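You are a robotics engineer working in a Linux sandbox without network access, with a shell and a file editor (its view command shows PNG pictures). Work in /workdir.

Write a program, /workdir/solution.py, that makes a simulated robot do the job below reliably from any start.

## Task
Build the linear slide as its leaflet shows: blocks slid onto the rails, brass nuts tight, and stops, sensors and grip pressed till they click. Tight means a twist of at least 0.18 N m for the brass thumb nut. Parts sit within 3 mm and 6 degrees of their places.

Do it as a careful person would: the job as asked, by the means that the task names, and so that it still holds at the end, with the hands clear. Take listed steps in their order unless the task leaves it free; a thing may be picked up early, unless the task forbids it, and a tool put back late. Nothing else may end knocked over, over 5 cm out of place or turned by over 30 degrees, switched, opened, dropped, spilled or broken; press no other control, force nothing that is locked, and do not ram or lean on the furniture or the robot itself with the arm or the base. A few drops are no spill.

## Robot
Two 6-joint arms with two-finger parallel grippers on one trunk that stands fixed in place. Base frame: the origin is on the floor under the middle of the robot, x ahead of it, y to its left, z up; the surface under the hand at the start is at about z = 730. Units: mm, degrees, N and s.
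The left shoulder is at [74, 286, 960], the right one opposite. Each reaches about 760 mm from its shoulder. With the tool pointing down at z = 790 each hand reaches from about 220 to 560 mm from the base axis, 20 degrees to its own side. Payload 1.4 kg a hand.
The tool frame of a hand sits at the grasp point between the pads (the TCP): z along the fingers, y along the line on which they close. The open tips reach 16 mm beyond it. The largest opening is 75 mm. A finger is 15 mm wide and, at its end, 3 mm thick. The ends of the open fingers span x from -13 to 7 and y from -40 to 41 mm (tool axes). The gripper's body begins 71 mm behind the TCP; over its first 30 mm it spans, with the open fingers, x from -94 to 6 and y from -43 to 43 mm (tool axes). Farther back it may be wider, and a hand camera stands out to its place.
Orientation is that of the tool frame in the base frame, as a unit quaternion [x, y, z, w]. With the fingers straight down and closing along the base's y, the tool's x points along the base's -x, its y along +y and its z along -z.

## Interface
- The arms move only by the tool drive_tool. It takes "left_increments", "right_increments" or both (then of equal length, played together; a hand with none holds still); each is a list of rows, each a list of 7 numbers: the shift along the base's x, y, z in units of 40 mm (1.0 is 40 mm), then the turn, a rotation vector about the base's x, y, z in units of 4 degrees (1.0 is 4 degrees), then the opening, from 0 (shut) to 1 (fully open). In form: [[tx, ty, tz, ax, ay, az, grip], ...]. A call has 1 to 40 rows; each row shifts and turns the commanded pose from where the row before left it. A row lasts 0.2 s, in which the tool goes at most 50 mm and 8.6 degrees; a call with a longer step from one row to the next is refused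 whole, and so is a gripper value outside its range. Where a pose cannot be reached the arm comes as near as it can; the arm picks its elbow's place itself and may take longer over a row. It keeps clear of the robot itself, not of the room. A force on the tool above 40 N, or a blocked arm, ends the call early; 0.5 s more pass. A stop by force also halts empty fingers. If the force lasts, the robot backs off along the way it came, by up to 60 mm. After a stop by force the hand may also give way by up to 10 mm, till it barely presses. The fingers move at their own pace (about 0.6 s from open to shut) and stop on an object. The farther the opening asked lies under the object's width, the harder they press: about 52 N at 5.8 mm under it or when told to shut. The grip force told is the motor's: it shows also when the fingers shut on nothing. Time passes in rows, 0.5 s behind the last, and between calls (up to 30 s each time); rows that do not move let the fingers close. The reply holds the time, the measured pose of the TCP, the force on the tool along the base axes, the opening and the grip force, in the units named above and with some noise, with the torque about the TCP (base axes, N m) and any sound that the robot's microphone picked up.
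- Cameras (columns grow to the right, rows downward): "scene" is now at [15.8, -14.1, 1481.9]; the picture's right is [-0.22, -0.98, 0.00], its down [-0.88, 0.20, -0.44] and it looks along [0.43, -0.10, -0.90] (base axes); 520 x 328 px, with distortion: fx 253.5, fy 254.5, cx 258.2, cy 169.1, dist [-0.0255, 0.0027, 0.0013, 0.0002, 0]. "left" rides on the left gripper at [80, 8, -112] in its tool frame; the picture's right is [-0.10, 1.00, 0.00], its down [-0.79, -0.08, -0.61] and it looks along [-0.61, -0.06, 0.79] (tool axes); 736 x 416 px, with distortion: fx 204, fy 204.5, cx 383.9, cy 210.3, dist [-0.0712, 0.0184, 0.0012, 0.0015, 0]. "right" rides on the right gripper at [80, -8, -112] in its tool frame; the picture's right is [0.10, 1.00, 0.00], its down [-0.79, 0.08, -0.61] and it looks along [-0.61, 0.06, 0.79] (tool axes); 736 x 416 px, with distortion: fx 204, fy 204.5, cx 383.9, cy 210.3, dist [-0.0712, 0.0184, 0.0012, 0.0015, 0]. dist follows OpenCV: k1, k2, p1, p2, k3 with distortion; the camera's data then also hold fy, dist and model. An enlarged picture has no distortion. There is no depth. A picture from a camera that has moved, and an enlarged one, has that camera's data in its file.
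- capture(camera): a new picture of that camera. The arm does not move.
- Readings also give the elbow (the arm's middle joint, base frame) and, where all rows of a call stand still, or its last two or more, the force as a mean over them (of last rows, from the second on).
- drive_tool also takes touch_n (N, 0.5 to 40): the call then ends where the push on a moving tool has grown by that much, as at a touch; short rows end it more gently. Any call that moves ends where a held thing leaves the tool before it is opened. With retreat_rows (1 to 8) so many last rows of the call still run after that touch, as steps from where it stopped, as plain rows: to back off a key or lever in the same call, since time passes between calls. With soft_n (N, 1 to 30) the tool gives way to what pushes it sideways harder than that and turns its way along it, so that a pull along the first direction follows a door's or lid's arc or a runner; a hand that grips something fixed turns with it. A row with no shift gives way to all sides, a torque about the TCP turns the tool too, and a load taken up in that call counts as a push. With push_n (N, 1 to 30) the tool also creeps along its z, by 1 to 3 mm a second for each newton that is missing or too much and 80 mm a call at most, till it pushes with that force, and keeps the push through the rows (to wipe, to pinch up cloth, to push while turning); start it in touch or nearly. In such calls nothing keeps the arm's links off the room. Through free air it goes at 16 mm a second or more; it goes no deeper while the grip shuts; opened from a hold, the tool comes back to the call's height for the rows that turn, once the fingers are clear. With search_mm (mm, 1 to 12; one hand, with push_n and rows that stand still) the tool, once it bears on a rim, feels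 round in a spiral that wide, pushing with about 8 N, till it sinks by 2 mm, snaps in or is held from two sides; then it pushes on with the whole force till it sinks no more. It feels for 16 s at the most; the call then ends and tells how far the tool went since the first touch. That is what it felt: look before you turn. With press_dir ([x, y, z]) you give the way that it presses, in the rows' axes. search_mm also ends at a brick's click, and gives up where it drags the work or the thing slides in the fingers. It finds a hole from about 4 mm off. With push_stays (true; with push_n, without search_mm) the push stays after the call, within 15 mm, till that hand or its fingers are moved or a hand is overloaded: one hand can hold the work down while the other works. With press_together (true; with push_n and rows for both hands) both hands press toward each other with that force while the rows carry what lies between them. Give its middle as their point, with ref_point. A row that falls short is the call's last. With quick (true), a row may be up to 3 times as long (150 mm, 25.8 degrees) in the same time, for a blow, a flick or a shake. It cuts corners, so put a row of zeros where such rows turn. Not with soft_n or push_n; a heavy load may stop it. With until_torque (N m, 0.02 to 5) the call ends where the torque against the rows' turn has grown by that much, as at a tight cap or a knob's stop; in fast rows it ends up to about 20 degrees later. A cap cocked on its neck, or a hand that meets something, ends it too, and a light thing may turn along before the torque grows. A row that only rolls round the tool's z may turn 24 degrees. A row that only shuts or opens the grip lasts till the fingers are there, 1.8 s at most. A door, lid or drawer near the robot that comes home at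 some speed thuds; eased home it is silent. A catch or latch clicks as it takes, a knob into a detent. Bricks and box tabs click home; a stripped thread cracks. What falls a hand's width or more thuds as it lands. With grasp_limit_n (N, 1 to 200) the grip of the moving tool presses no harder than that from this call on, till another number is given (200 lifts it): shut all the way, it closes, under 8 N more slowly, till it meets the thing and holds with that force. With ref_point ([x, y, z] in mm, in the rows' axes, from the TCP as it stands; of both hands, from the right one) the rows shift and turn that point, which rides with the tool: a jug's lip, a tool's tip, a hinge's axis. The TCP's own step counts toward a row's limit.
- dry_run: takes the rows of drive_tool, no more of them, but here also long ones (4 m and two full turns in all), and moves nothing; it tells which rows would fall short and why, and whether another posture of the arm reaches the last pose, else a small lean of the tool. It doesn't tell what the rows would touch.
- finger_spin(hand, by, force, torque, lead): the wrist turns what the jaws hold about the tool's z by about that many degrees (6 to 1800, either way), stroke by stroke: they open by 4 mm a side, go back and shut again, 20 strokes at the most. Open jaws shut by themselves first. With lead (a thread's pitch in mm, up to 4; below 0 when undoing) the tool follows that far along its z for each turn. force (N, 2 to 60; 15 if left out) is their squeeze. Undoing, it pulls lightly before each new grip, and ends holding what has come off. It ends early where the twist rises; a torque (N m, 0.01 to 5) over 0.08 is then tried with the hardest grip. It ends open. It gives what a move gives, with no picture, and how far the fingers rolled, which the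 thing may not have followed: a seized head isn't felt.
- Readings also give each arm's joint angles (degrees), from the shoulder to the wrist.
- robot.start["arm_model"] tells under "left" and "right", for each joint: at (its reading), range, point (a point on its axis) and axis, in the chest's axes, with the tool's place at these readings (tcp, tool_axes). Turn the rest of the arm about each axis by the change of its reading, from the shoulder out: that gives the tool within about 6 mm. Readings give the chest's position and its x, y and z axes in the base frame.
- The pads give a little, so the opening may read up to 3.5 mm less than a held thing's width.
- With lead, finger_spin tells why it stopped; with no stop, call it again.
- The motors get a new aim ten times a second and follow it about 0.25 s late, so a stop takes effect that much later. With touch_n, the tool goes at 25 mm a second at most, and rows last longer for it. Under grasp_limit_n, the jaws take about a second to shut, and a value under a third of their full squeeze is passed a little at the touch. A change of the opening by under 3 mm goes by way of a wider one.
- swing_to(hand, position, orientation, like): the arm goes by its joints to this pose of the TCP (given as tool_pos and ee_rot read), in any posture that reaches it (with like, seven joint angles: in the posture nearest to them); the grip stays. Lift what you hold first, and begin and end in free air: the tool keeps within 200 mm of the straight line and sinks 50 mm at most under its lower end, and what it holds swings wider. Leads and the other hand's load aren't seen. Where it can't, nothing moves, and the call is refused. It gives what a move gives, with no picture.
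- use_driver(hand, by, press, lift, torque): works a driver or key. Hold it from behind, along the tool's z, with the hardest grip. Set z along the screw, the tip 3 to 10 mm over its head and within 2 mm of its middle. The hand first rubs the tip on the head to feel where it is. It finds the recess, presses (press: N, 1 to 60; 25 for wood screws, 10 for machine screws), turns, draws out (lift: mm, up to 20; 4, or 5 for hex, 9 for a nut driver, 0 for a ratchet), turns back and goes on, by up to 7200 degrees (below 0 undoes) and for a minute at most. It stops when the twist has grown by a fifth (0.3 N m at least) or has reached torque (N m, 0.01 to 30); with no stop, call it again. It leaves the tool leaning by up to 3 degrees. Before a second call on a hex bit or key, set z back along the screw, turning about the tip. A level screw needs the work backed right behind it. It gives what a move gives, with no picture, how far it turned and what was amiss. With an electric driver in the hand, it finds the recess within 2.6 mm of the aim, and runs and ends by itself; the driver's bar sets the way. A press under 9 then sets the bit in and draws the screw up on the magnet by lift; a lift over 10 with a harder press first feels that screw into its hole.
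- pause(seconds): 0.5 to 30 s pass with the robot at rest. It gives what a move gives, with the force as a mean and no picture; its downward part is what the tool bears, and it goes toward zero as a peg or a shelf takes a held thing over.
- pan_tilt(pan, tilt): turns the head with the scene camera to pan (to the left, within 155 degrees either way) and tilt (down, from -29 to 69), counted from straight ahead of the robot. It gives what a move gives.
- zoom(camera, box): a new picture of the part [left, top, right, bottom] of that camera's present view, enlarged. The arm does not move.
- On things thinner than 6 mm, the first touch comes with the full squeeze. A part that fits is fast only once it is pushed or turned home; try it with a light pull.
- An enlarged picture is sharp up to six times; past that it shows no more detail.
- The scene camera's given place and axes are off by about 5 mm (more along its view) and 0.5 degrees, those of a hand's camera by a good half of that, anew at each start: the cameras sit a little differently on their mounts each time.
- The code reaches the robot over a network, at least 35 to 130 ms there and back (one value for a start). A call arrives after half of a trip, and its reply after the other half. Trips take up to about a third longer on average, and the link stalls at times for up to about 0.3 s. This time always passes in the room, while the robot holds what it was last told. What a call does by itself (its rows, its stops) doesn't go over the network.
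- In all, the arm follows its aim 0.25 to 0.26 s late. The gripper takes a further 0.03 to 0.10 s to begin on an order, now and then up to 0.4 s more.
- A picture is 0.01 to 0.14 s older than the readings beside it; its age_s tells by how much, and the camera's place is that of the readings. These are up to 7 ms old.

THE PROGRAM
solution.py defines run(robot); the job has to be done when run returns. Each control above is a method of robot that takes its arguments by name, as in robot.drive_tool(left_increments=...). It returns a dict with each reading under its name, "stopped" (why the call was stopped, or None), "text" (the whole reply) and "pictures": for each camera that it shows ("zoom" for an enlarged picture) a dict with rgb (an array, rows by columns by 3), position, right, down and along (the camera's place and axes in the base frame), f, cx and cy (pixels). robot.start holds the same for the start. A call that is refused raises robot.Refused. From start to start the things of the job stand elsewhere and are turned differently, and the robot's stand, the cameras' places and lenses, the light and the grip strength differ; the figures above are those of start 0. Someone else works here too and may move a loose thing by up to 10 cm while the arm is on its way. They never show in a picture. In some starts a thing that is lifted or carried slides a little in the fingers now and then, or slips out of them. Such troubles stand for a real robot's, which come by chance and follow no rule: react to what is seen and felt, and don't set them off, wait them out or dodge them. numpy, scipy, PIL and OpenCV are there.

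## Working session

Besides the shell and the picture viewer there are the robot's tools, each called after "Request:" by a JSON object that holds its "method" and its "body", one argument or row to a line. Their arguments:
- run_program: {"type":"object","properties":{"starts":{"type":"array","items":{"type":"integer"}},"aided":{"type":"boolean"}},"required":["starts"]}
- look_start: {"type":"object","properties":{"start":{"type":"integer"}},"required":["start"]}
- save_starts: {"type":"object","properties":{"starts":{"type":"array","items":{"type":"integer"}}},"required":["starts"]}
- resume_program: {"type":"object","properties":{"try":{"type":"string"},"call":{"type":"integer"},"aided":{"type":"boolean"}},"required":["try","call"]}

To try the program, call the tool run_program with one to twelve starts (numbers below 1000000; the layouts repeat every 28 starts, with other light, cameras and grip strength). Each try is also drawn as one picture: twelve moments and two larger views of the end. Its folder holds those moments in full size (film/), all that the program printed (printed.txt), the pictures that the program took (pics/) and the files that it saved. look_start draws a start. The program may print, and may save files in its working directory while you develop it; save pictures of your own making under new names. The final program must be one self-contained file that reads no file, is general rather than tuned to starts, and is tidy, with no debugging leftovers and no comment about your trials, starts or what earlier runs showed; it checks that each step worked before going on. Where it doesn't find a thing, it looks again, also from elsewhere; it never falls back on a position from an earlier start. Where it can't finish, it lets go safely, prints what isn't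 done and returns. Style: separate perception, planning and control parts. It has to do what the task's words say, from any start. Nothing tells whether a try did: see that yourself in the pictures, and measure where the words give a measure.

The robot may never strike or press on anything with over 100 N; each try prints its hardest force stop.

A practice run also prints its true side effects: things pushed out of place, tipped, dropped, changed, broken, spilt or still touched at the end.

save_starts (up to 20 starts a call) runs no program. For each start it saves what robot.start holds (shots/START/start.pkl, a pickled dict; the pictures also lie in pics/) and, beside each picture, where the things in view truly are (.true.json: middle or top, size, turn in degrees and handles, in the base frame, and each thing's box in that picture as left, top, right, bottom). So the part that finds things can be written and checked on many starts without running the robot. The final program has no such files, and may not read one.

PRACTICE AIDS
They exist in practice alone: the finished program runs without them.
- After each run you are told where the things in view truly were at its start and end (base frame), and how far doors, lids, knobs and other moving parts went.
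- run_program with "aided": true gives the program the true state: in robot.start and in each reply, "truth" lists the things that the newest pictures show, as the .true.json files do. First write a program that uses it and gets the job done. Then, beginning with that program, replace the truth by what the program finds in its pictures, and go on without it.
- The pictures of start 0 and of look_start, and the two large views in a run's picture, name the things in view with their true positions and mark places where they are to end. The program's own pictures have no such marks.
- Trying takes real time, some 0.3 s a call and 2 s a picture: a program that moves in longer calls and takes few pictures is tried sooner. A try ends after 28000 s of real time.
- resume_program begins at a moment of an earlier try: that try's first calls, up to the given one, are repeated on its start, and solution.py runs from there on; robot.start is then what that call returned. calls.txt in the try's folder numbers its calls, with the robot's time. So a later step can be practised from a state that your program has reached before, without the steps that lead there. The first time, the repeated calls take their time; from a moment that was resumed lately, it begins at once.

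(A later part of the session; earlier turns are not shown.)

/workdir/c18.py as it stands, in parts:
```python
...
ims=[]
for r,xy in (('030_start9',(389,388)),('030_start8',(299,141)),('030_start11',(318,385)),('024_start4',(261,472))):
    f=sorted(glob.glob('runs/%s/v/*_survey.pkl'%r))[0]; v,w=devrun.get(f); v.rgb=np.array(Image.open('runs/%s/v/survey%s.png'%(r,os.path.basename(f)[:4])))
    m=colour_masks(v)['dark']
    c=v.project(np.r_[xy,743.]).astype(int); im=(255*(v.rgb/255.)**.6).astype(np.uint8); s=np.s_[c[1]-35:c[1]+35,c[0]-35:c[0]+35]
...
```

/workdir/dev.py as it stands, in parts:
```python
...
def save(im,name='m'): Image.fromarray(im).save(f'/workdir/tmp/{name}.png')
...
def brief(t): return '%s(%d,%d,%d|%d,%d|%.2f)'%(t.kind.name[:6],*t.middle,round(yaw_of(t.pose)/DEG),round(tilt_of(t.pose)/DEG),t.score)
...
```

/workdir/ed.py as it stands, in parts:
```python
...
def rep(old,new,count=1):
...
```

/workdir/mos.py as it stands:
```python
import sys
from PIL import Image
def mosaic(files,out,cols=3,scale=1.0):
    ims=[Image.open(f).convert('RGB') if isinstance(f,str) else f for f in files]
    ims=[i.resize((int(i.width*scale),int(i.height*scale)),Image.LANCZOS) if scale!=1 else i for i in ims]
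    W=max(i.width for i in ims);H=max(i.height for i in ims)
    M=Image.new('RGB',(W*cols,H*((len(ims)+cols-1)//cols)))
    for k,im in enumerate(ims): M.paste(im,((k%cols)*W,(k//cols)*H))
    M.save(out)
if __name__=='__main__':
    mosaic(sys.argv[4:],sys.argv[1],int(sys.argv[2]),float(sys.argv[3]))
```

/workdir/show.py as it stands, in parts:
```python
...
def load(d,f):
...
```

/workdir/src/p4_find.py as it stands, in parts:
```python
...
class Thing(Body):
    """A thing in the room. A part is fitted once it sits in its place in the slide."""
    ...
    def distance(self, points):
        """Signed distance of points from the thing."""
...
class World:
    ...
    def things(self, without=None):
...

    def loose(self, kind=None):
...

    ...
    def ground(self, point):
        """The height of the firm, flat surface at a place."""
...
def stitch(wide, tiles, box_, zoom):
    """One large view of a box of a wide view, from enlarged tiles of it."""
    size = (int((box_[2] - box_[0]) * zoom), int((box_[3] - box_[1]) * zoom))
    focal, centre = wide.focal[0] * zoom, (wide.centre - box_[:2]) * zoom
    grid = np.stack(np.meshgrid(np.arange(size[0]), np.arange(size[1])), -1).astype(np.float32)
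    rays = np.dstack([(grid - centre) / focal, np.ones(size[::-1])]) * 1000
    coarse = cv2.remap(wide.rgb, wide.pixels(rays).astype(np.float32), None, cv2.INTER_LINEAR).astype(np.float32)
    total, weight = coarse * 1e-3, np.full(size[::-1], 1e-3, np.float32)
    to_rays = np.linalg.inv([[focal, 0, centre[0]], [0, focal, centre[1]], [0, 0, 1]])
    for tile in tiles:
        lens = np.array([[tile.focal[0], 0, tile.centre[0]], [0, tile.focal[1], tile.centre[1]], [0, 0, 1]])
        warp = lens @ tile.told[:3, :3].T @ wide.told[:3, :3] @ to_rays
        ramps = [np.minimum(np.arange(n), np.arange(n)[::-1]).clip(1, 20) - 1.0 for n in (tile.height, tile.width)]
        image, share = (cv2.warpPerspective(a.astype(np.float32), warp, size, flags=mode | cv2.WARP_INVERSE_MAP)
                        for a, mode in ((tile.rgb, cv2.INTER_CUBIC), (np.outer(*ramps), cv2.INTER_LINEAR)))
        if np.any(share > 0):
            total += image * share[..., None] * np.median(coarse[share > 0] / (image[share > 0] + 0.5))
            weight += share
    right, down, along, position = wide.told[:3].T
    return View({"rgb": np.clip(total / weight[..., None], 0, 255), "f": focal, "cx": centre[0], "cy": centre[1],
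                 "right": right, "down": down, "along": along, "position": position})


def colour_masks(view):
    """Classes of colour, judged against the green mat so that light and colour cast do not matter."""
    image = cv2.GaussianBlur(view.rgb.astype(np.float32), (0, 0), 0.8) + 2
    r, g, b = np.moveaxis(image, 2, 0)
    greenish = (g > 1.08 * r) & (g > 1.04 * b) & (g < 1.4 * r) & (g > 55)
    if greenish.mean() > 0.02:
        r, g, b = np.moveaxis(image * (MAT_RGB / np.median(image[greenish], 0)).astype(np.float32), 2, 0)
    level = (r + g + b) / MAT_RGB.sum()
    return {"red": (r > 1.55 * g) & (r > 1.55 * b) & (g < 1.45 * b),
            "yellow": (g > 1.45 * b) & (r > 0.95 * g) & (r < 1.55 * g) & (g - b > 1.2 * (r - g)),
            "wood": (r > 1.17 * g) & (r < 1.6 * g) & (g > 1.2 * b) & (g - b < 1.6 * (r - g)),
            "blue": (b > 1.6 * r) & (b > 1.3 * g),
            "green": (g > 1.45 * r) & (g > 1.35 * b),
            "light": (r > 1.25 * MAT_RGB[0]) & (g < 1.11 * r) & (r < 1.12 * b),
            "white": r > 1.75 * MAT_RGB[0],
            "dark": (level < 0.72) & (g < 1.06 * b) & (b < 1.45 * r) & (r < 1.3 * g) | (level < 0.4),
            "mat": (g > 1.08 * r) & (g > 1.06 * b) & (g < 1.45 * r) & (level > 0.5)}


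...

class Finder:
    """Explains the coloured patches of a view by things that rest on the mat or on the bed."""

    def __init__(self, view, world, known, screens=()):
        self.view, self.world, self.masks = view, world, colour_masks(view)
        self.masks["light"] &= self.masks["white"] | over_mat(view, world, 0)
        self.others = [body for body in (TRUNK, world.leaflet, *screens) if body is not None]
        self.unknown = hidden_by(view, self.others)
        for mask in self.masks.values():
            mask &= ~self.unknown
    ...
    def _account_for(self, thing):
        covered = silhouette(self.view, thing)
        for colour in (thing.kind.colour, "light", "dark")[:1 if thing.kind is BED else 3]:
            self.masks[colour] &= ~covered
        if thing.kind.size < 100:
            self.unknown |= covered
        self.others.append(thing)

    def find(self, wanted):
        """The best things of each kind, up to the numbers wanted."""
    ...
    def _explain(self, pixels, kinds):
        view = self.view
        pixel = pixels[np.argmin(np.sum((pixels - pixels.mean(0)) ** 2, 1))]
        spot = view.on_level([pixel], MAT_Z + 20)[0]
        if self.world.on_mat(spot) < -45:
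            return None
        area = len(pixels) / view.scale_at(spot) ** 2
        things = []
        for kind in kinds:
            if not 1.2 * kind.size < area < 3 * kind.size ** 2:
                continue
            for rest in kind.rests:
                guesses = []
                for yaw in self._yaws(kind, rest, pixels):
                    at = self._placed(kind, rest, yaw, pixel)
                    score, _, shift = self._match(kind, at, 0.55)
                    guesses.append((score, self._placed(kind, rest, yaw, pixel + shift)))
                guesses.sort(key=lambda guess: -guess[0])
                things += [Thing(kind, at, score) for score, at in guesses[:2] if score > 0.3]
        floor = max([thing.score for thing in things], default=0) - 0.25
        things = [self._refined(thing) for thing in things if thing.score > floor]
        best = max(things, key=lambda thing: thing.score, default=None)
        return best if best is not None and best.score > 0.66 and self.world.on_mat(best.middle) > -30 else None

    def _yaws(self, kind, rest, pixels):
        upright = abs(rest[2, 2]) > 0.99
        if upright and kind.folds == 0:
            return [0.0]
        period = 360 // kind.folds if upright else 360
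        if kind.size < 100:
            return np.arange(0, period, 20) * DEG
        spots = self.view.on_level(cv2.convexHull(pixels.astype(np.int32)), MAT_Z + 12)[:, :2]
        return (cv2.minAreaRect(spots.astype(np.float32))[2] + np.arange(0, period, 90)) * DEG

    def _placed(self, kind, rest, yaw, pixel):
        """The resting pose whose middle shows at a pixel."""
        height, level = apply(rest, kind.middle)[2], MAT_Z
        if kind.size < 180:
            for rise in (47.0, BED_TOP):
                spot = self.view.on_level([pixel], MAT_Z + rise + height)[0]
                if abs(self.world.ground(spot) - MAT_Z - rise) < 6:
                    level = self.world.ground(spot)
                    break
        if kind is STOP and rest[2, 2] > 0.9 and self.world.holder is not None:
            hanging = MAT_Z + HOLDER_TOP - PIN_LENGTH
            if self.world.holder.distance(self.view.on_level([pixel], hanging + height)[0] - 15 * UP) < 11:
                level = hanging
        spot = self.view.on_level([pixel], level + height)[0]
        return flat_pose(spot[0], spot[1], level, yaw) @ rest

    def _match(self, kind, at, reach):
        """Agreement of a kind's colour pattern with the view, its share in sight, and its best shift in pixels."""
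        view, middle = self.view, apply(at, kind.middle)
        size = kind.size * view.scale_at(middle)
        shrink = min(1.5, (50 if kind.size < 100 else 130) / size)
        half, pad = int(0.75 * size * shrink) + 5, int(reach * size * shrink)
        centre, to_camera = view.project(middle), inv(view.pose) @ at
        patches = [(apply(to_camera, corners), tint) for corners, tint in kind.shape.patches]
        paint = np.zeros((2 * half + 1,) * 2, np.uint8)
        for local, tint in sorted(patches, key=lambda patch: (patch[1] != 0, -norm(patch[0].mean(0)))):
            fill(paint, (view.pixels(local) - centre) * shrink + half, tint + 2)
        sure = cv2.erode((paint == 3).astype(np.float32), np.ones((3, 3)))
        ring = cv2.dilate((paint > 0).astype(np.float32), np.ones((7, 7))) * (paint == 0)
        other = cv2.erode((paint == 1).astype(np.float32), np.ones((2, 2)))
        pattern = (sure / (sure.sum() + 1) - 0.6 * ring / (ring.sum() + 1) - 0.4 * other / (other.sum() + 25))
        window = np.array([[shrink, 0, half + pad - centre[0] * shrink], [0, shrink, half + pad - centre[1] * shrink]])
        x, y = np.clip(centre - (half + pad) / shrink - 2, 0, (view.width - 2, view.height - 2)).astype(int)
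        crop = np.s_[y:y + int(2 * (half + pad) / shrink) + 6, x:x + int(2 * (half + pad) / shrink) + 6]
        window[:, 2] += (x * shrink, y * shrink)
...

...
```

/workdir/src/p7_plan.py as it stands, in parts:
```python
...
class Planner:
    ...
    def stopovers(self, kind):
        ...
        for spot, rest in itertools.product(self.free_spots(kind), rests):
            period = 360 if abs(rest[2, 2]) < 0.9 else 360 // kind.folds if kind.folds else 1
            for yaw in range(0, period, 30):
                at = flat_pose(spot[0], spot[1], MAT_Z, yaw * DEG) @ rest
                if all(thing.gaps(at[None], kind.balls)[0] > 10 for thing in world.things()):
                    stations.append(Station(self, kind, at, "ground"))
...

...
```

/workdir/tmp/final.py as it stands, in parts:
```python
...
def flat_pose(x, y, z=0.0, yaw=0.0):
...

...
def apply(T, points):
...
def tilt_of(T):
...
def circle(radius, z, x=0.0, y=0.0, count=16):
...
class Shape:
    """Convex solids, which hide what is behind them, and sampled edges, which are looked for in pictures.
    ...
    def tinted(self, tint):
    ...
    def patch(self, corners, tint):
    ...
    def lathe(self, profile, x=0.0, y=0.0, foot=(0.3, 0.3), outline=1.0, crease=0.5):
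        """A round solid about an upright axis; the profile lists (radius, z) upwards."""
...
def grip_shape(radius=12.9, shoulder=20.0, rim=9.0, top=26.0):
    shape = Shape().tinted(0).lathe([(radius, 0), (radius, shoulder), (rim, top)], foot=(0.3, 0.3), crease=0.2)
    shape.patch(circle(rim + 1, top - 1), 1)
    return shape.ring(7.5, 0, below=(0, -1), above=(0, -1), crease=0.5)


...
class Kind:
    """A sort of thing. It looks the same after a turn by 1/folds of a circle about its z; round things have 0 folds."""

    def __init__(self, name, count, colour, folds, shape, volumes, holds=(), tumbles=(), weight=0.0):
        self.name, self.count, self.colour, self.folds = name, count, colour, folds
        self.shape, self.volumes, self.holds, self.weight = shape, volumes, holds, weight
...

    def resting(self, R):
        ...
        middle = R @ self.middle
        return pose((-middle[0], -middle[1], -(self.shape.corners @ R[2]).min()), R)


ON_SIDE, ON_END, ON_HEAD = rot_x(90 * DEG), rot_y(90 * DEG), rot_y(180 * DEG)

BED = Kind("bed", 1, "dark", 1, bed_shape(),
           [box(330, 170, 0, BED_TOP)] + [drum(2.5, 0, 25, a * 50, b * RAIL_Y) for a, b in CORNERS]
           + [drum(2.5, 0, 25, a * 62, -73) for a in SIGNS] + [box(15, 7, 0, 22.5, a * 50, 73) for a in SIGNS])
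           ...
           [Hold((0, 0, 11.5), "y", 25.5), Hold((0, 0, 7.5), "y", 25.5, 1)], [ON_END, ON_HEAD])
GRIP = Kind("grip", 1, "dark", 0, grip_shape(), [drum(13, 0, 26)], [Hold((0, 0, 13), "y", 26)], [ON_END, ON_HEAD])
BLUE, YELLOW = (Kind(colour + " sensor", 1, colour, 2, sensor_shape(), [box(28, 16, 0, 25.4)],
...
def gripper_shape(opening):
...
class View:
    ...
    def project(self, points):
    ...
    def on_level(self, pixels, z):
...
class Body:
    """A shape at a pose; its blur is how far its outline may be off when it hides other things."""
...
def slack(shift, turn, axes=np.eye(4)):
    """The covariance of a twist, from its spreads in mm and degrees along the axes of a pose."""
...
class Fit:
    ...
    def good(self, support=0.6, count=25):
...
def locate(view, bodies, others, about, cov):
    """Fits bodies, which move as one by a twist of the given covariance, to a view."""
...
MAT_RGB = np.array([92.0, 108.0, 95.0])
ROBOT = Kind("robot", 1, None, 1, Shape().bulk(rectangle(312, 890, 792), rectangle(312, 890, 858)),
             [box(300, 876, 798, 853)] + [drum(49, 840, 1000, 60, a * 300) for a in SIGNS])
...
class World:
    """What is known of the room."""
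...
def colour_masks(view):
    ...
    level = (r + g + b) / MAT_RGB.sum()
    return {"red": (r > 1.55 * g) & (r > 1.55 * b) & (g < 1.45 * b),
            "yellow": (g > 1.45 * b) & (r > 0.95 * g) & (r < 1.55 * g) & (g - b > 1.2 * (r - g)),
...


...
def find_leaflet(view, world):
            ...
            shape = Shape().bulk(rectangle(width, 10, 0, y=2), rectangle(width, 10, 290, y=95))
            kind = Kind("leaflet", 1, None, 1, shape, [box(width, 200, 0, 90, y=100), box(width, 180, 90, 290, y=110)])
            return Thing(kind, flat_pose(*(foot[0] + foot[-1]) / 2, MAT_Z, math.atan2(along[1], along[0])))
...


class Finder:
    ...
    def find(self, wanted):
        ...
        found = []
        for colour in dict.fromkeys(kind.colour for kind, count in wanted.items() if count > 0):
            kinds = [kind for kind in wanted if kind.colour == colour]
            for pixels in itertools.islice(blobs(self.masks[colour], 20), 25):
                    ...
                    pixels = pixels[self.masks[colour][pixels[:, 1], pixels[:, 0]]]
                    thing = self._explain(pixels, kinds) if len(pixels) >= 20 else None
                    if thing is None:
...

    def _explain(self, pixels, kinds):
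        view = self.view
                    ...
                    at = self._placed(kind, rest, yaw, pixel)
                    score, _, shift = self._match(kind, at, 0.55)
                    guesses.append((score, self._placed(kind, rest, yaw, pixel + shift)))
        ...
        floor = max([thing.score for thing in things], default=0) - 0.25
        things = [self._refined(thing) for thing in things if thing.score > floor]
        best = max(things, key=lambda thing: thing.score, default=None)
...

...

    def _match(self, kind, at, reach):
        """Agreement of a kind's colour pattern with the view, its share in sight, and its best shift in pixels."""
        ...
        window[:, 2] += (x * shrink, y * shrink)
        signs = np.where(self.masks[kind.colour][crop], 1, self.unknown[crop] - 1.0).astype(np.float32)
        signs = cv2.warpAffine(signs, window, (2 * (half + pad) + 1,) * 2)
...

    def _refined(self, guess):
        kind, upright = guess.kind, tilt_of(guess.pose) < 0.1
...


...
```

View /workdir/tmp/m.png

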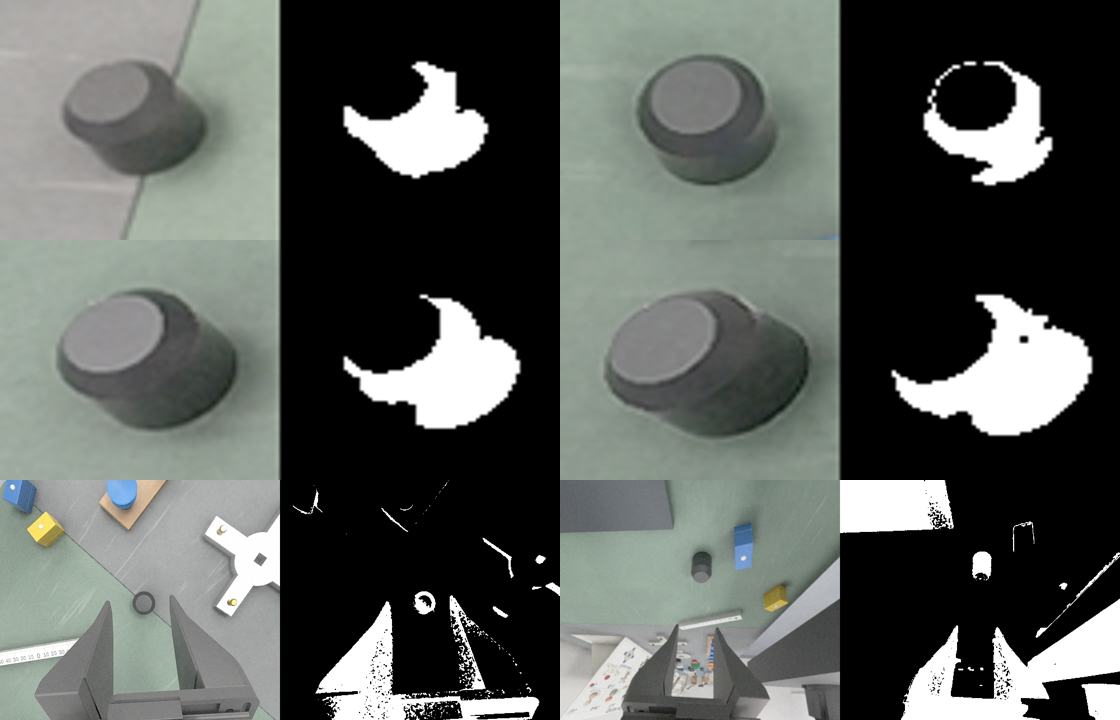

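```bash
cd /workdir && for r in 030_start8 030_start9 030_start11 030_start2; do echo $r; ./L $r 900 1500 'see grip|held grip|LEG grip' | cut -c1-90 | head -24 | awk '{printf "%s %s %s %s %s| ", $1,$3,$4,$5,$6}'; echo; done; cat fitdims.py | head -50
```

```text
030_start8
1095 LEG grip(299,136,742|-96,90|0.72) right site| 1098 see grip 1 0.56| 1121 LEG grip(298,134,742|-111,90|0.71) right site| 1124 see grip 1 0.57| 1126 LEG grip(300,139,742|-103,90|0.66) left site| 1131 see grip 1 0.41| 1133 LEG grip(299,141,742|0,0|1.00) right site| 1138 see grip 1 0.95| 1141 see grip 1 0.95| 1145 see grip 1 0.97| 1150 held grip 0.94 52| 1152 held grip 0.96 49| 1155 held grip 0.95 48| 
030_start9
1100 LEG grip(389,388,742|180,180|0.68) left ground| 1105 see grip 1 0.55| 1105 see grip 1 0.55| 1119 LEG grip(388,388,742|-180,180|0.68) left ground| 1122 see grip 1 0.53| 1122 see grip 1 0.53| 1136 LEG grip(388,388,742|-180,180|0.67) left ground| 1139 see grip 1 0.35| 1139 see grip 1 0.53| 1153 LEG grip(388,388,742|-180,180|0.67) left ground| 1156 see grip 1 0.55| 1156 see grip 1 0.66| 1162 see grip 1 0.69| 1168 see grip 1 0.77| 1178 held grip 0.66 40| 1182 LEG grip(400,220,742|-30,90|0.67) left site| 1185 see grip 1 0.81| 1187 see grip 1 0.77| 1190 see grip 1 0.73| 1198 held grip 0.58 51| 1198 held grip 0.71 55| 1200 held grip 0.70 53| 1204 held grip 0.71 55| 1211 held grip 0.72 57| 
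030_start11
1019 LEG grip(318,383,742|179,180|0.67) left ground| 1022 see grip 1 0.33| 1022 see grip 1 0.51| 1024 LEG grip(318,385,743|0,0|1.00) left site| 1027 see grip 1 0.90| 1030 see grip 1 0.99| 1032 see grip 1 0.93| 1037 held grip 0.95 52| 1039 held grip 0.95 48| 1043 held grip 0.96 49| 1047 held grip 0.92 48| 
030_start2
1096 LEG grip(413,346,743|0,0|0.98) left site| 1101 see grip 1 0.96| 1103 see grip 1 0.97| 1105 see grip 1 0.97| 1113 held grip 0.96 52| 1115 held grip 0.93 49| 1118 held grip 0.94 48| 1125 held grip 0.94 47| 
from dev import *
from scipy.spatial import cKDTree
def fit_dims(groups,make,p0,sig,rounds=(4,3,2.5,2,2),verbose=True):
    """groups: list of dict(views=[(view,arg,others)],at=pose,about,cov); make(p,arg)->shape"""
    p=np.array(p0,float);sig=np.array(sig,float)
    for g in groups: g.setdefault('tw',np.zeros(6))
    for reach in rounds:
        H=np.diag(1/sig**2);b=(np.array(p0)-p)/sig**2;keep=[];cache={}
        def sh(k,arg):
            if (k,arg) not in cache: cache[k,arg]=make(p+(0.02*np.eye(len(p))[k] if k>=0 else 0),arg)
            return cache[k,arg]
        sup=[]
        for g in groups:
            A=[];B=[];r=[];W=[]
            at=motion_about(g['about'],g['tw'])@g['at']
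            for v,arg,others in g['views']:
                P,T,w=edge_samples(v,[Body(sh(-1,arg),at)],others)
                if len(P)<8: continue
                px,n=image_edges(v,P,T);o,q=match_edges(v,px,n,reach)
                bel=q/(1+(o/(reach*.5))**2)**2;k=(np.arange(len(P)),bel.argmax(1))
                R=np.einsum('ni,nij->nj',n,pixel_rates(v,P,g['about']+g['tw'][:3]))
                eye=apply(inv(at),v.pose[:3,3]);L=apply(inv(at),P);LT=T@at[:3,:3];cols=[]
                for j in range(len(p)):
                    e=sh(j,arg).seen_edges(eye);d,i=cKDTree(e[:,:6]).query(np.c_[L,LT]);D=e[i,:3]-L;D-=LT*np.sum(D*LT,1)[:,None]
                    D[np.linalg.norm(D,axis=1)>.05]=0
                    cols.append(np.sum(R[:,:3]*(D@at[:3,:3].T),1)/.02)
                A.append(R);B.append(np.array(cols).T);r.append(o[k]);W.append(w*bel[k]*.25)
                sup.append(w@((np.abs(o[k])<1.2)*(q[k]>.3))/w.sum())
            if not A: continue
            A,B,r,W=np.vstack(A),np.vstack(B),np.concatenate(r),np.concatenate(W)
            pr=np.linalg.inv(g['cov']);AA=np.linalg.inv((A.T*W)@A+pr);AB=(A.T*W)@B;ar=(A.T*W)@r-pr@g['tw']
            H+=(B.T*W)@B-AB.T@AA@AB;b+=(B.T*W)@r-AB.T@AA@ar;keep.append((g,AA,AB,ar))
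        d=np.linalg.solve(H,b);p+=d
        for g,AA,AB,ar in keep: g['tw']=g['tw']+AA@(ar-AB@d)
    if verbose: print('support %.2f'%np.mean(sup),len(sup))
    return p,np.sqrt(np.diag(np.linalg.inv(H)))
```

```bash
cd /workdir && python show.py 030_start8 1098 1124 1138 1145 && cp tmp/m.png tmp/m1.png && python show.py 030_start9 1162 1185 1190 1200 && python -c "
from PIL import Image
a=Image.open('tmp/m1.png');b=Image.open('tmp/m.png')
W=Image.new('RGB',(1440,640))
for k,im in enumerate((a,b)):
  for i in range(4):
    x,y=i%2*736,i//2*416
    W.paste(im.crop((x+188,y+48,x+548,y+368)),(i*360,k*320))
W.save('tmp/m.png')"
```

```text
(no output)
```

View /workdir/tmp/m.png

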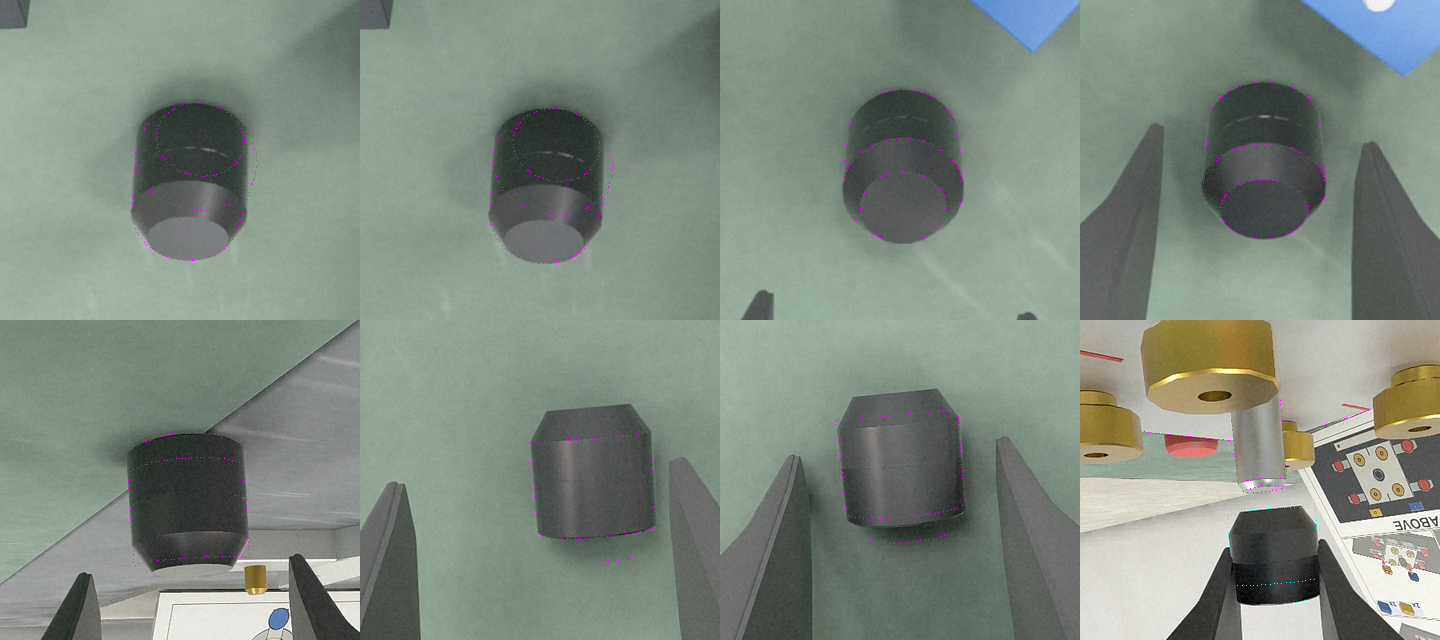

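```bash
cd /workdir && cp -r src old/src_030 && cat ed.py && cat > tmp/e.py <<'EOF'
from ed import *
rep('''    shape = Shape().tinted(0).lathe([(radius, 0), (radius, shoulder), (rim, top)], foot=(0.3, 0.3), crease=0.2)
    shape.patch(circle(rim + 1, top - 1), 1)
''','''    shape = Shape().lathe([(radius, 0), (radius, shoulder), (rim, top)], foot=(0.3, 0.3), crease=0.2)
''')
rep('Kind("grip", 1, "dark"','Kind("grip", 1, "grey"')
rep('''            "mat": (g > 1.08''','''            "grey": (level < 1.0) & (g < 1.05 * b) & (b < 1.45 * r) & (r < 1.15 * g) | (level < 0.6),
            "mat": (g > 1.08''')
rep('''        for colour in (thing.kind.colour, "light", "dark")[:1 if thing.kind is BED else 3]:''',
    '''        for colour in ("grey", thing.kind.colour, "light")[:2 if thing.kind is BED else 3]:''')
rep('''(image[share > 0] + 0.5))''','''np.maximum(image[share > 0], 1))''')
s=open('src/p4_find.py').read()
a=s.index('    def _placed('); b=s.index('    def _match(')
s=s[:a]+s[b:]
s=s.replace('self._placed(kind,','placed(view, self.world, kind,')
s=s.replace('''class Finder:
''','''def placed(view, world, kind, rest, yaw, pixel):
    """The resting pose whose middle shows at a pixel."""
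    height, level = apply(rest, kind.middle)[2], MAT_Z
    if kind.size < 180:
        for rise in (47.0, BED_TOP):
            spot = view.on_level([pixel], MAT_Z + rise + height)[0]
            if abs(world.ground(spot) - MAT_Z - rise) < 6:
                level = world.ground(spot)
                break
    if kind is STOP and rest[2, 2] > 0.9 and world.holder is not None:
        hanging = MAT_Z + HOLDER_TOP - PIN_LENGTH
        if world.holder.distance(view.on_level([pixel], hanging + height)[0] - 15 * UP) < 11:
            level = hanging
    spot = view.on_level([pixel], level + height)[0]
    return flat_pose(spot[0], spot[1], level, yaw) @ rest


def other_way_up(view, world, part, others):
    """The pose of a part that, seen from close by, clearly lies otherwise than was thought; else None."""
    def fitted(at):
        guess = Thing(kind, at)
        fit = locate(view, [guess], others, guess.middle, slack((2.5, 2.5, 1), (0.5, 0.5, 9)))
        return Thing(kind, fit.motion @ at, fit.support * fit.good(0))

    kind, pixel = part.kind, view.project(part.middle)
    least = max(fitted(part.pose).score + 0.1, 0.86)
    if len(kind.rests) == 1 or least > 0.99:
        return None
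    best = max((fitted(placed(view, world, kind, rest, yaw, pixel)) for rest in kind.rests for yaw in kind.yaws(rest, 30)),
               key=lambda rival: rival.score - 0.04 * (tilt_of(rival.pose) > 0.3))
    return best.pose if best.score > least else None


class Finder:
''')
open('src/p4_find.py','w').write(s)
rep('''        upright = abs(rest[2, 2]) > 0.99
        if upright and kind.folds == 0:
            return [0.0]
        period = 360 // kind.folds if upright else 360
        if kind.size < 100:
            return np.arange(0, period, 20) * DEG
''','''        if kind.size < 100:
            return kind.yaws(rest, 20)
''')
rep('''        return (cv2.minAreaRect(spots.astype(np.float32))[2] + np.arange(0, period, 90)) * DEG''',
'''        return cv2.minAreaRect(spots.astype(np.float32))[2] * DEG + kind.yaws(rest, 90)''')
rep('''-(self.shape.corners @ R[2]).min()), R)
''','''-(self.shape.corners @ R[2]).min()), R)

    def yaws(self, rest, step):
        """The turns about the upright, so many degrees apart, by which a resting pose looks different."""
        period = 360 if abs(rest[2, 2]) < 0.99 else 360 // self.folds if self.folds else 1
        return np.arange(0, period, step) * DEG
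''')
rep('''            period = 360 if abs(rest[2, 2]) < 0.9 else 360 // kind.folds if kind.folds else 1
            for yaw in range(0, period, 30):
                at = flat_pose(spot[0], spot[1], MAT_Z, yaw * DEG) @ rest
''','''            for yaw in kind.yaws(rest, 30):
                at = flat_pose(spot[0], spot[1], MAT_Z, yaw) @ rest
''')
EOF
PYTHONPATH=. python tmp/e.py
cat > c19.py <<'EOF'
from dev import *
import dev,devrun,show,json
dev.note=lambda *a,level=0:None
for r in sorted(glob.glob('runs/0[23][0-9]_start*'))+sorted(glob.glob('runs/019_start*')):
    fs=sorted(glob.glob(r+'/v/*_survey.pkl'))
    if not fs or int(os.path.basename(fs[0])[:4])>40: continue
    f=fs[0]
    try: v,w=devrun.get(f)
    except Exception as e: print(r,e); continue
    v.rgb=np.array(Image.open('%s/v/survey%s.png'%(r,os.path.basename(f)[:4])))
    old=w.loose(GRIP); w.parts=[p for p in w.parts if p.kind is not GRIP]
    t=time.time()
    print(r[5:],[brief(p) for p in old],[brief(p) for p in Finder(v,w,w.things()).find({GRIP:3})],'%.1f'%(time.time()-t))
EOF
export OMP_NUM_THREADS=1; python c19.py
```

```text
import glob
def rep(old,new,count=1):
    hits=[f for f in sorted(glob.glob('/workdir/src/p*.py')) if old in open(f).read()]
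    n=sum(open(f).read().count(old) for f in hits)
    if n!=count: print('!!! %d matches for: %s'%(n,old[:70])); return
    for f in hits: s=open(f).read(); open(f,'w').write(s.replace(old,new))
def cut(start,end,new):
    hits=[f for f in sorted(glob.glob('/workdir/src/p*.py')) if start in open(f).read()]
    assert len(hits)==1,(start,hits); s=open(hits[0]).read(); assert s.count(start)==1,start
    a=s.index(start); b=s.index(end,a+len(start)) if end else len(s); open(hits[0],'w').write(s[:a]+new+s[b:])
021_start0 ['grip(478,187,743|0,0|0.95)'] ['grip(478,187,743|0,0|0.96)'] 1.1
021_start1 [] ['grip(262,227,743|0,0|0.68)'] 0.9
021_start3 [] ['grip(304,247,743|0,0|0.91)'] 0.8
021_start4 ['grip(260,470,742|-105,90|0.68)'] ['grip(261,472,743|-1,0|0.89)'] 0.8
023_start0 ['grip(478,187,743|0,0|0.96)'] ['grip(478,187,743|0,0|0.94)'] 0.9
023_start1 [] [] 1.0
023_start10 ['grip(447,301,743|0,0|0.95)'] ['grip(447,301,743|0,0|0.92)'] 0.7
023_start7 [] ['grip(295,219,743|0,0|0.89)'] 0.5
024_start10 ['grip(447,301,743|0,0|0.94)'] ['grip(447,301,743|0,0|0.93)'] 0.8
024_start4 ['grip(260,470,742|-162,90|0.70)'] ['grip(261,472,743|0,0|0.93)'] 0.8
024_start5 ['grip(218,407,743|0,0|0.90)'] [] 0.8
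024_start6 ['grip(669,140,743|0,0|0.95)'] ['grip(669,140,743|0,0|0.95)'] 0.7
030_start10 ['grip(447,302,743|0,0|0.96)'] ['grip(447,302,743|-1,0|0.93)'] 0.6
030_start11 ['grip(318,383,742|179,180|0.67)'] ['grip(320,385,743|-1,0|0.91)'] 0.8
030_start14 ['grip(548,265,743|0,0|0.98)'] ['grip(548,265,743|0,0|0.95)'] 0.4
030_start17 ['grip(567,205,743|0,0|0.96)'] ['grip(567,204,743|0,0|0.94)'] 0.2
030_start19 ['grip(618,-25,743|0,0|0.94)'] ['grip(618,-25,743|0,0|0.97)'] 0.5
030_start2 ['grip(413,346,743|0,0|0.98)'] ['grip(413,346,743|0,0|0.95)'] 0.7
030_start8 [] ['grip(300,140,743|0,0|0.95)'] 0.7
030_start9 ['grip(389,388,742|180,180|0.68)'] ['grip(391,391,742|0,0|0.86)'] 0.9
019_start0 ['grip(478,187,743|0,0|0.94)'] ['grip(478,187,743|0,0|0.93)'] 0.9
019_start1 [] ['grip(262,227,743|0,0|0.67)'] 1.2
019_start3 ['grip(303,246,742|75,90|0.66)'] ['grip(304,247,743|0,0|0.90)'] 0.7
019_start4 ['grip(260,470,742|-165,90|0.68)'] ['grip(261,472,743|0,0|0.92)'] 0.8
```

```bash
cd /workdir && export OMP_NUM_THREADS=1 && sed -e "s/(('030_start9',(389,388)),('030_start8',(299,141)),('030_start11',(318,385)),('024_start4',(261,472)))/(('023_start1',(262,227)),('024_start5',(218,407)),('030_start9',(389,388)),('023_start7',(295,219)))/; s/\['dark'\]/['grey']/g" c18.py > tmp/c.py && PYTHONPATH=. python tmp/c.py
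```

```text
Traceback (most recent call last):
  File "/workdir/tmp/c.py", line 1, in <module>
    from dev import *
  File "/workdir/dev.py", line 3, in <module>
    for f in sorted(glob.glob('/workdir/src/p*.py')): exec(compile(open(f).read(),f,'exec'))
                                                      ~~~~^^^^^^^^^^^^^^^^^^^^^^^^^^^^^^^^^^
  File "/workdir/src/p0_head.py", line 11, in <module>
    import cv2
ModuleNotFoundError: No module named 'cv2'
```

View /workdir/tmp/m.png

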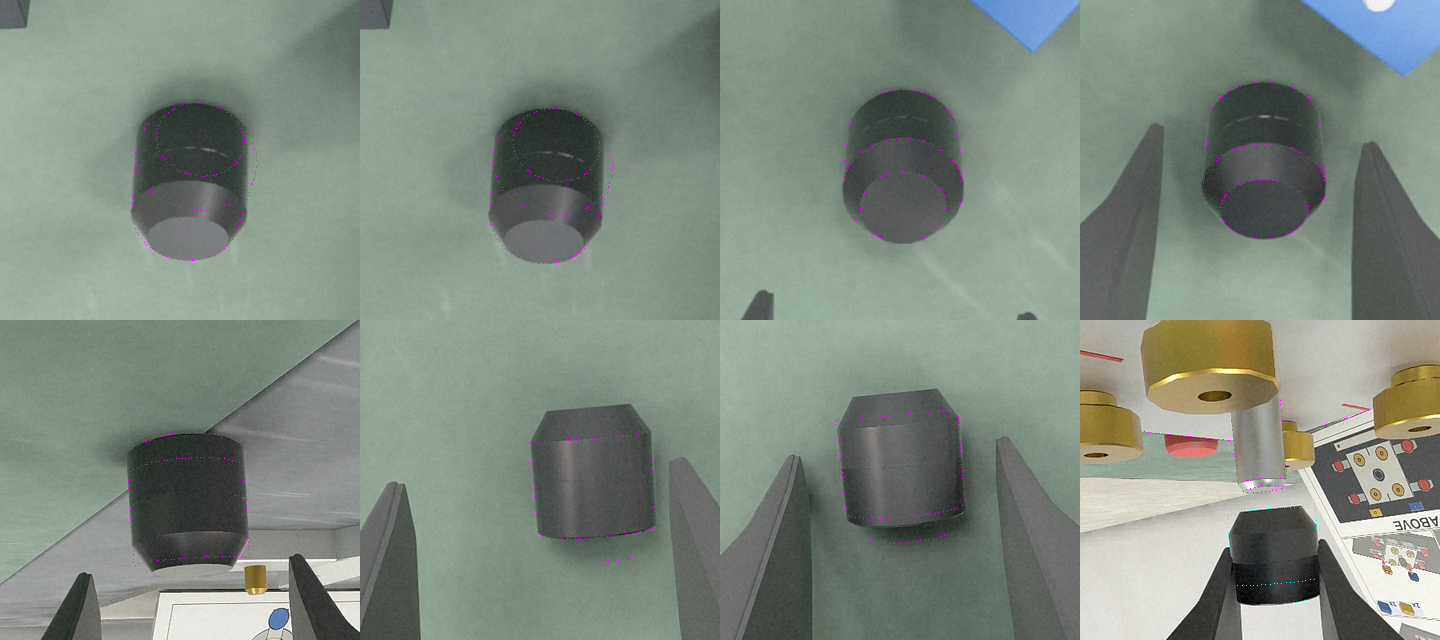

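```bash
cd /workdir && export OMP_NUM_THREADS=1 && PYTHONPATH=.:$PYTHONPATH python tmp/c.py && echo ok
```

```text
ok
```

View /workdir/tmp/m.png

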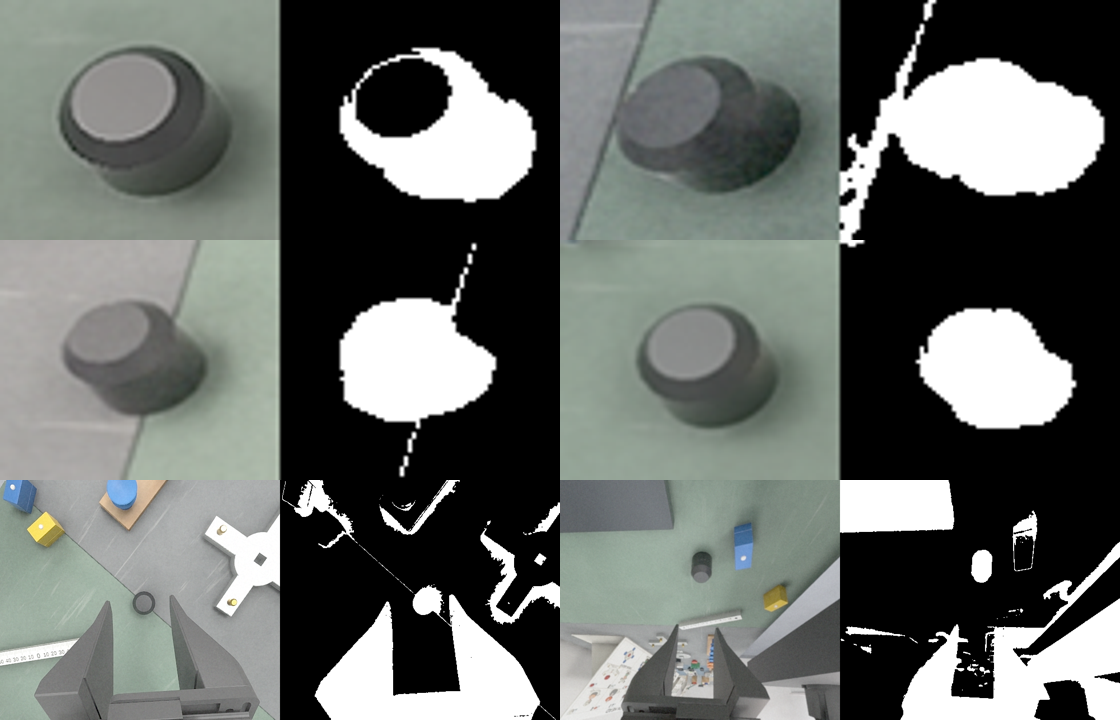

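```bash
cd /workdir && export OMP_NUM_THREADS=1 && cat > tmp/e.py <<'EOF'
from ed import *
rep('''            "grey": (level < 1.0) & (g < 1.05 * b) & (b < 1.45 * r) & (r < 1.15 * g) | (level < 0.6),
''','''            "dim": neutral & (level < 1.0) | (level < 0.6),
            "grey": neutral & (level < 1.45) | (level < 0.6),
''')
rep('''    return {"red": (r > 1.55''','''    neutral = (g < 1.05 * b) & (b < 1.45 * r) & (r < 1.15 * g)
    return {"red": (r > 1.55''')
rep('Kind("grip", 1, "grey"','Kind("grip", 1, "grey dim dark"')
rep('name, count, colour, folds, shape','name, count, colours, folds, shape')
rep('self.name, self.count, self.colour, self.folds = name, count, colour, folds','self.name, self.count, self.colours, self.folds = name, count, colours.split(), folds')
rep('Kind("robot", 1, None','Kind("robot", 1, ""')
rep('Kind("leaflet", 1, None','Kind("leaflet", 1, ""')
rep('''("grey", thing.kind.colour, "light")[:2 if thing.kind is BED else 3]:''','''thing.kind.colours + GRIP.colours + RAIL.colours * (thing.kind is not BED):''')
rep('''        for colour in dict.fromkeys(kind.colour for kind, count in wanted.items() if count > 0):
            kinds = [kind for kind in wanted if kind.colour == colour]''','''        for colour in dict.fromkeys(colour for kind in wanted if wanted[kind] > 0 for colour in kind.colours):
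            kinds = [kind for kind in wanted if colour in kind.colours]''')
rep('self._explain(pixels, kinds)','self._explain(colour, pixels, kinds)')
rep('def _explain(self, pixels, kinds)','def _explain(self, colour, pixels, kinds)')
rep('self._match(kind, at','self._match(colour, kind, at',2)
rep('def _match(self, kind','def _match(self, colour, kind')
rep('self._refined(thing)','self._refined(colour, thing)')
rep('def _refined(self, guess)','def _refined(self, colour, guess)')
rep('self.masks[kind.colour][crop]','self.masks[colour][crop]')
EOF
PYTHONPATH=. python tmp/e.py; grep -n '\.colour\b' src/*.py; python c19.py | awk '{$2="";print}'
cat > c20.py <<'EOF'
from dev import *
import dev,devrun,show,json
dev.note=lambda *a,level=0:None
for r in sys.argv[1:]:
    d='runs/'+r; L=[l.split('|',1)[1].split() for l in open(d+'/log.txt') if l[:2]=='0|']
    want=False; T=0;N=0
    for l in L:
        if len(l)<4: continue
        if l[2]=='LEG': want=True
        if want and l[2]=='see':
            want=False; f=d+'/v/%04d_see.pkl'%int(l[0])
            v,things,others,at,width=show.load(d,f); p=things[0]
            if len(p.kind.rests)==1: continue
            w=World(); w.bed=next(t for t in others if t.kind is BED); w.holder=next((t for t in others if t.kind is HOLDER),None); w.parts=[t for t in others if t.kind in PART_KINDS]
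            t=time.time(); o=other_way_up(v,w,p,[Body(gripper_shape(round(width)),at,1.5)]+others); T+=time.time()-t;N+=1
            if o is not None: print(r,l[0],' '.join(l[3:7]),brief(p),'->',brief(Thing(p.kind,o)),'%.1fs'%(time.time()-t))
    print(r,N,'%.0fs'%T)
EOF
python c20.py 030_start8 030_start9 030_start10 030_start11 024_start4 024_start5 > tmp/a.txt & python c20.py 030_start2 030_start14 030_start17 030_start19 023_start0 023_start7 > tmp/b.txt; wait; cat tmp/a.txt tmp/b.txt
```

```text
021_start0  ['grip(478,187,743|0,0|0.96)'] 2.2
021_start1  ['grip(263,227,743|0,0|0.88)'] 1.7
021_start3  ['grip(304,247,743|0,0|0.92)'] 1.4
021_start4  ['grip(261,472,743|-1,0|0.89)'] 1.4
023_start0  ['grip(478,187,743|0,0|0.94)'] 1.8
023_start1  ['grip(263,227,743|0,0|0.89)'] 2.1
023_start10  ['grip(447,301,743|0,0|0.92)'] 1.2
023_start7  ['grip(295,219,743|0,0|0.89)'] 0.9
024_start10  ['grip(447,301,743|0,0|0.93)'] 1.3
024_start4  ['grip(261,472,743|0,0|0.93)'] 1.3
024_start5  ['grip(218,407,743|0,0|0.87)'] 1.7
024_start6  ['grip(669,140,743|0,0|0.95)'] 1.2
030_start10  ['grip(447,302,743|-1,0|0.93)'] 1.1
030_start11  ['grip(320,385,743|-1,0|0.94)'] 1.7
030_start14  ['grip(548,265,743|0,0|0.95)'] 0.7
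030_start17  ['grip(567,204,743|0,0|0.94)'] 0.5
030_start19  ['grip(618,-25,743|0,0|0.97)'] 0.9
030_start2  ['grip(413,346,743|0,0|0.95)'] 1.6
030_start8  ['grip(300,140,743|0,0|0.95)'] 1.4
030_start9  ['grip(391,391,742|0,0|0.86)'] 1.4
019_start0  ['grip(478,187,743|0,0|0.93)'] 1.9
019_start1  ['grip(263,227,743|0,0|0.88)'] 2.3
019_start3  ['grip(304,247,743|0,0|0.91)'] 1.4
019_start4  ['grip(261,472,743|0,0|0.92)'] 1.5
030_start8 1098 grip 1 0.56 118 grip(297,137,743|-98,91|1.00) -> grip(298,142,742|0,0|1.00) 0.6s
030_start8 1124 grip 1 0.57 117 grip(297,136,743|-98,90|1.00) -> grip(298,142,742|0,0|1.00) 0.6s
030_start8 1131 grip 1 0.41 108 grip(299,141,743|73,91|1.00) -> grip(299,141,743|0,0|1.00) 0.6s
030_start8 24 4s
030_start9 1105 grip 1 0.55 78 grip(392,391,740|135,179|1.00) -> grip(392,391,744|0,0|1.00) 0.5s
030_start9 1122 grip 1 0.53 78 grip(392,391,740|135,180|1.00) -> grip(392,391,744|0,0|1.00) 0.5s
030_start9 1139 grip 1 0.35 78 grip(390,390,739|-105,179|1.00) -> grip(390,391,744|0,0|1.00) 0.5s
030_start9 1156 grip 1 0.55 144 grip(390,391,738|-149,179|1.00) -> grip(390,391,743|0,0|1.00) 0.6s
030_start9 1185 grip 1 0.81 108 grip(408,211,742|-48,90|1.00) -> grip(411,216,742|-120,90|1.00) 0.7s
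030_start9 1425 grip 1 0.89 119 grip(411,201,742|61,89|1.00) -> grip(414,206,742|-121,90|1.00) 0.6s
030_start9 1555 grip 1 0.80 107 grip(416,198,742|-114,90|1.00) -> grip(419,203,742|-142,90|1.00) 0.7s
030_start9 1705 grip 1 0.77 107 grip(415,194,741|60,90|1.00) -> grip(418,199,742|105,90|1.00) 0.7s
030_start9 22 6s
030_start10 979 nut 1 0.79 198 nut(276,-87,735|105,0|1.00) -> nut(276,-85,737|-180,180|1.00) 1.0s
030_start10 17 8s
030_start11 1022 grip 1 0.33 78 grip(319,385,739|149,179|1.00) -> grip(319,385,744|0,0|1.00) 0.6s
030_start11 17 4s
024_start4 1122 grip 1 0.47 117 grip(261,472,743|61,89|1.00) -> grip(262,473,743|0,0|1.00) 0.6s
024_start4 16 4s
024_start5 382 stop 1 0.19 144 stop(392,-169,758|15,1|1.00) -> stop(405,-167,738|-180,180|1.00) 1.1s
024_start5 387 stop 1 0.55 126 stop(402,-167,741|173,92|1.00) -> stop(406,-166,738|180,180|1.00) 1.0s
024_start5 21 6s
030_start2 16 1s
030_start14 18 6s
030_start17 17 3s
030_start19 20 5s
023_start0 404 stop 1 0.43 124 stop(198,-305,759|-30,0|1.00) -> stop(202,-307,739|180,180|1.00) 1.1s
023_start0 23 5s
023_start7 761 stop 1 0.33 134 stop(278,-428,759|-60,0|1.00) -> stop(285,-440,739|180,180|1.00) 1.0s
023_start7 20 8s
```

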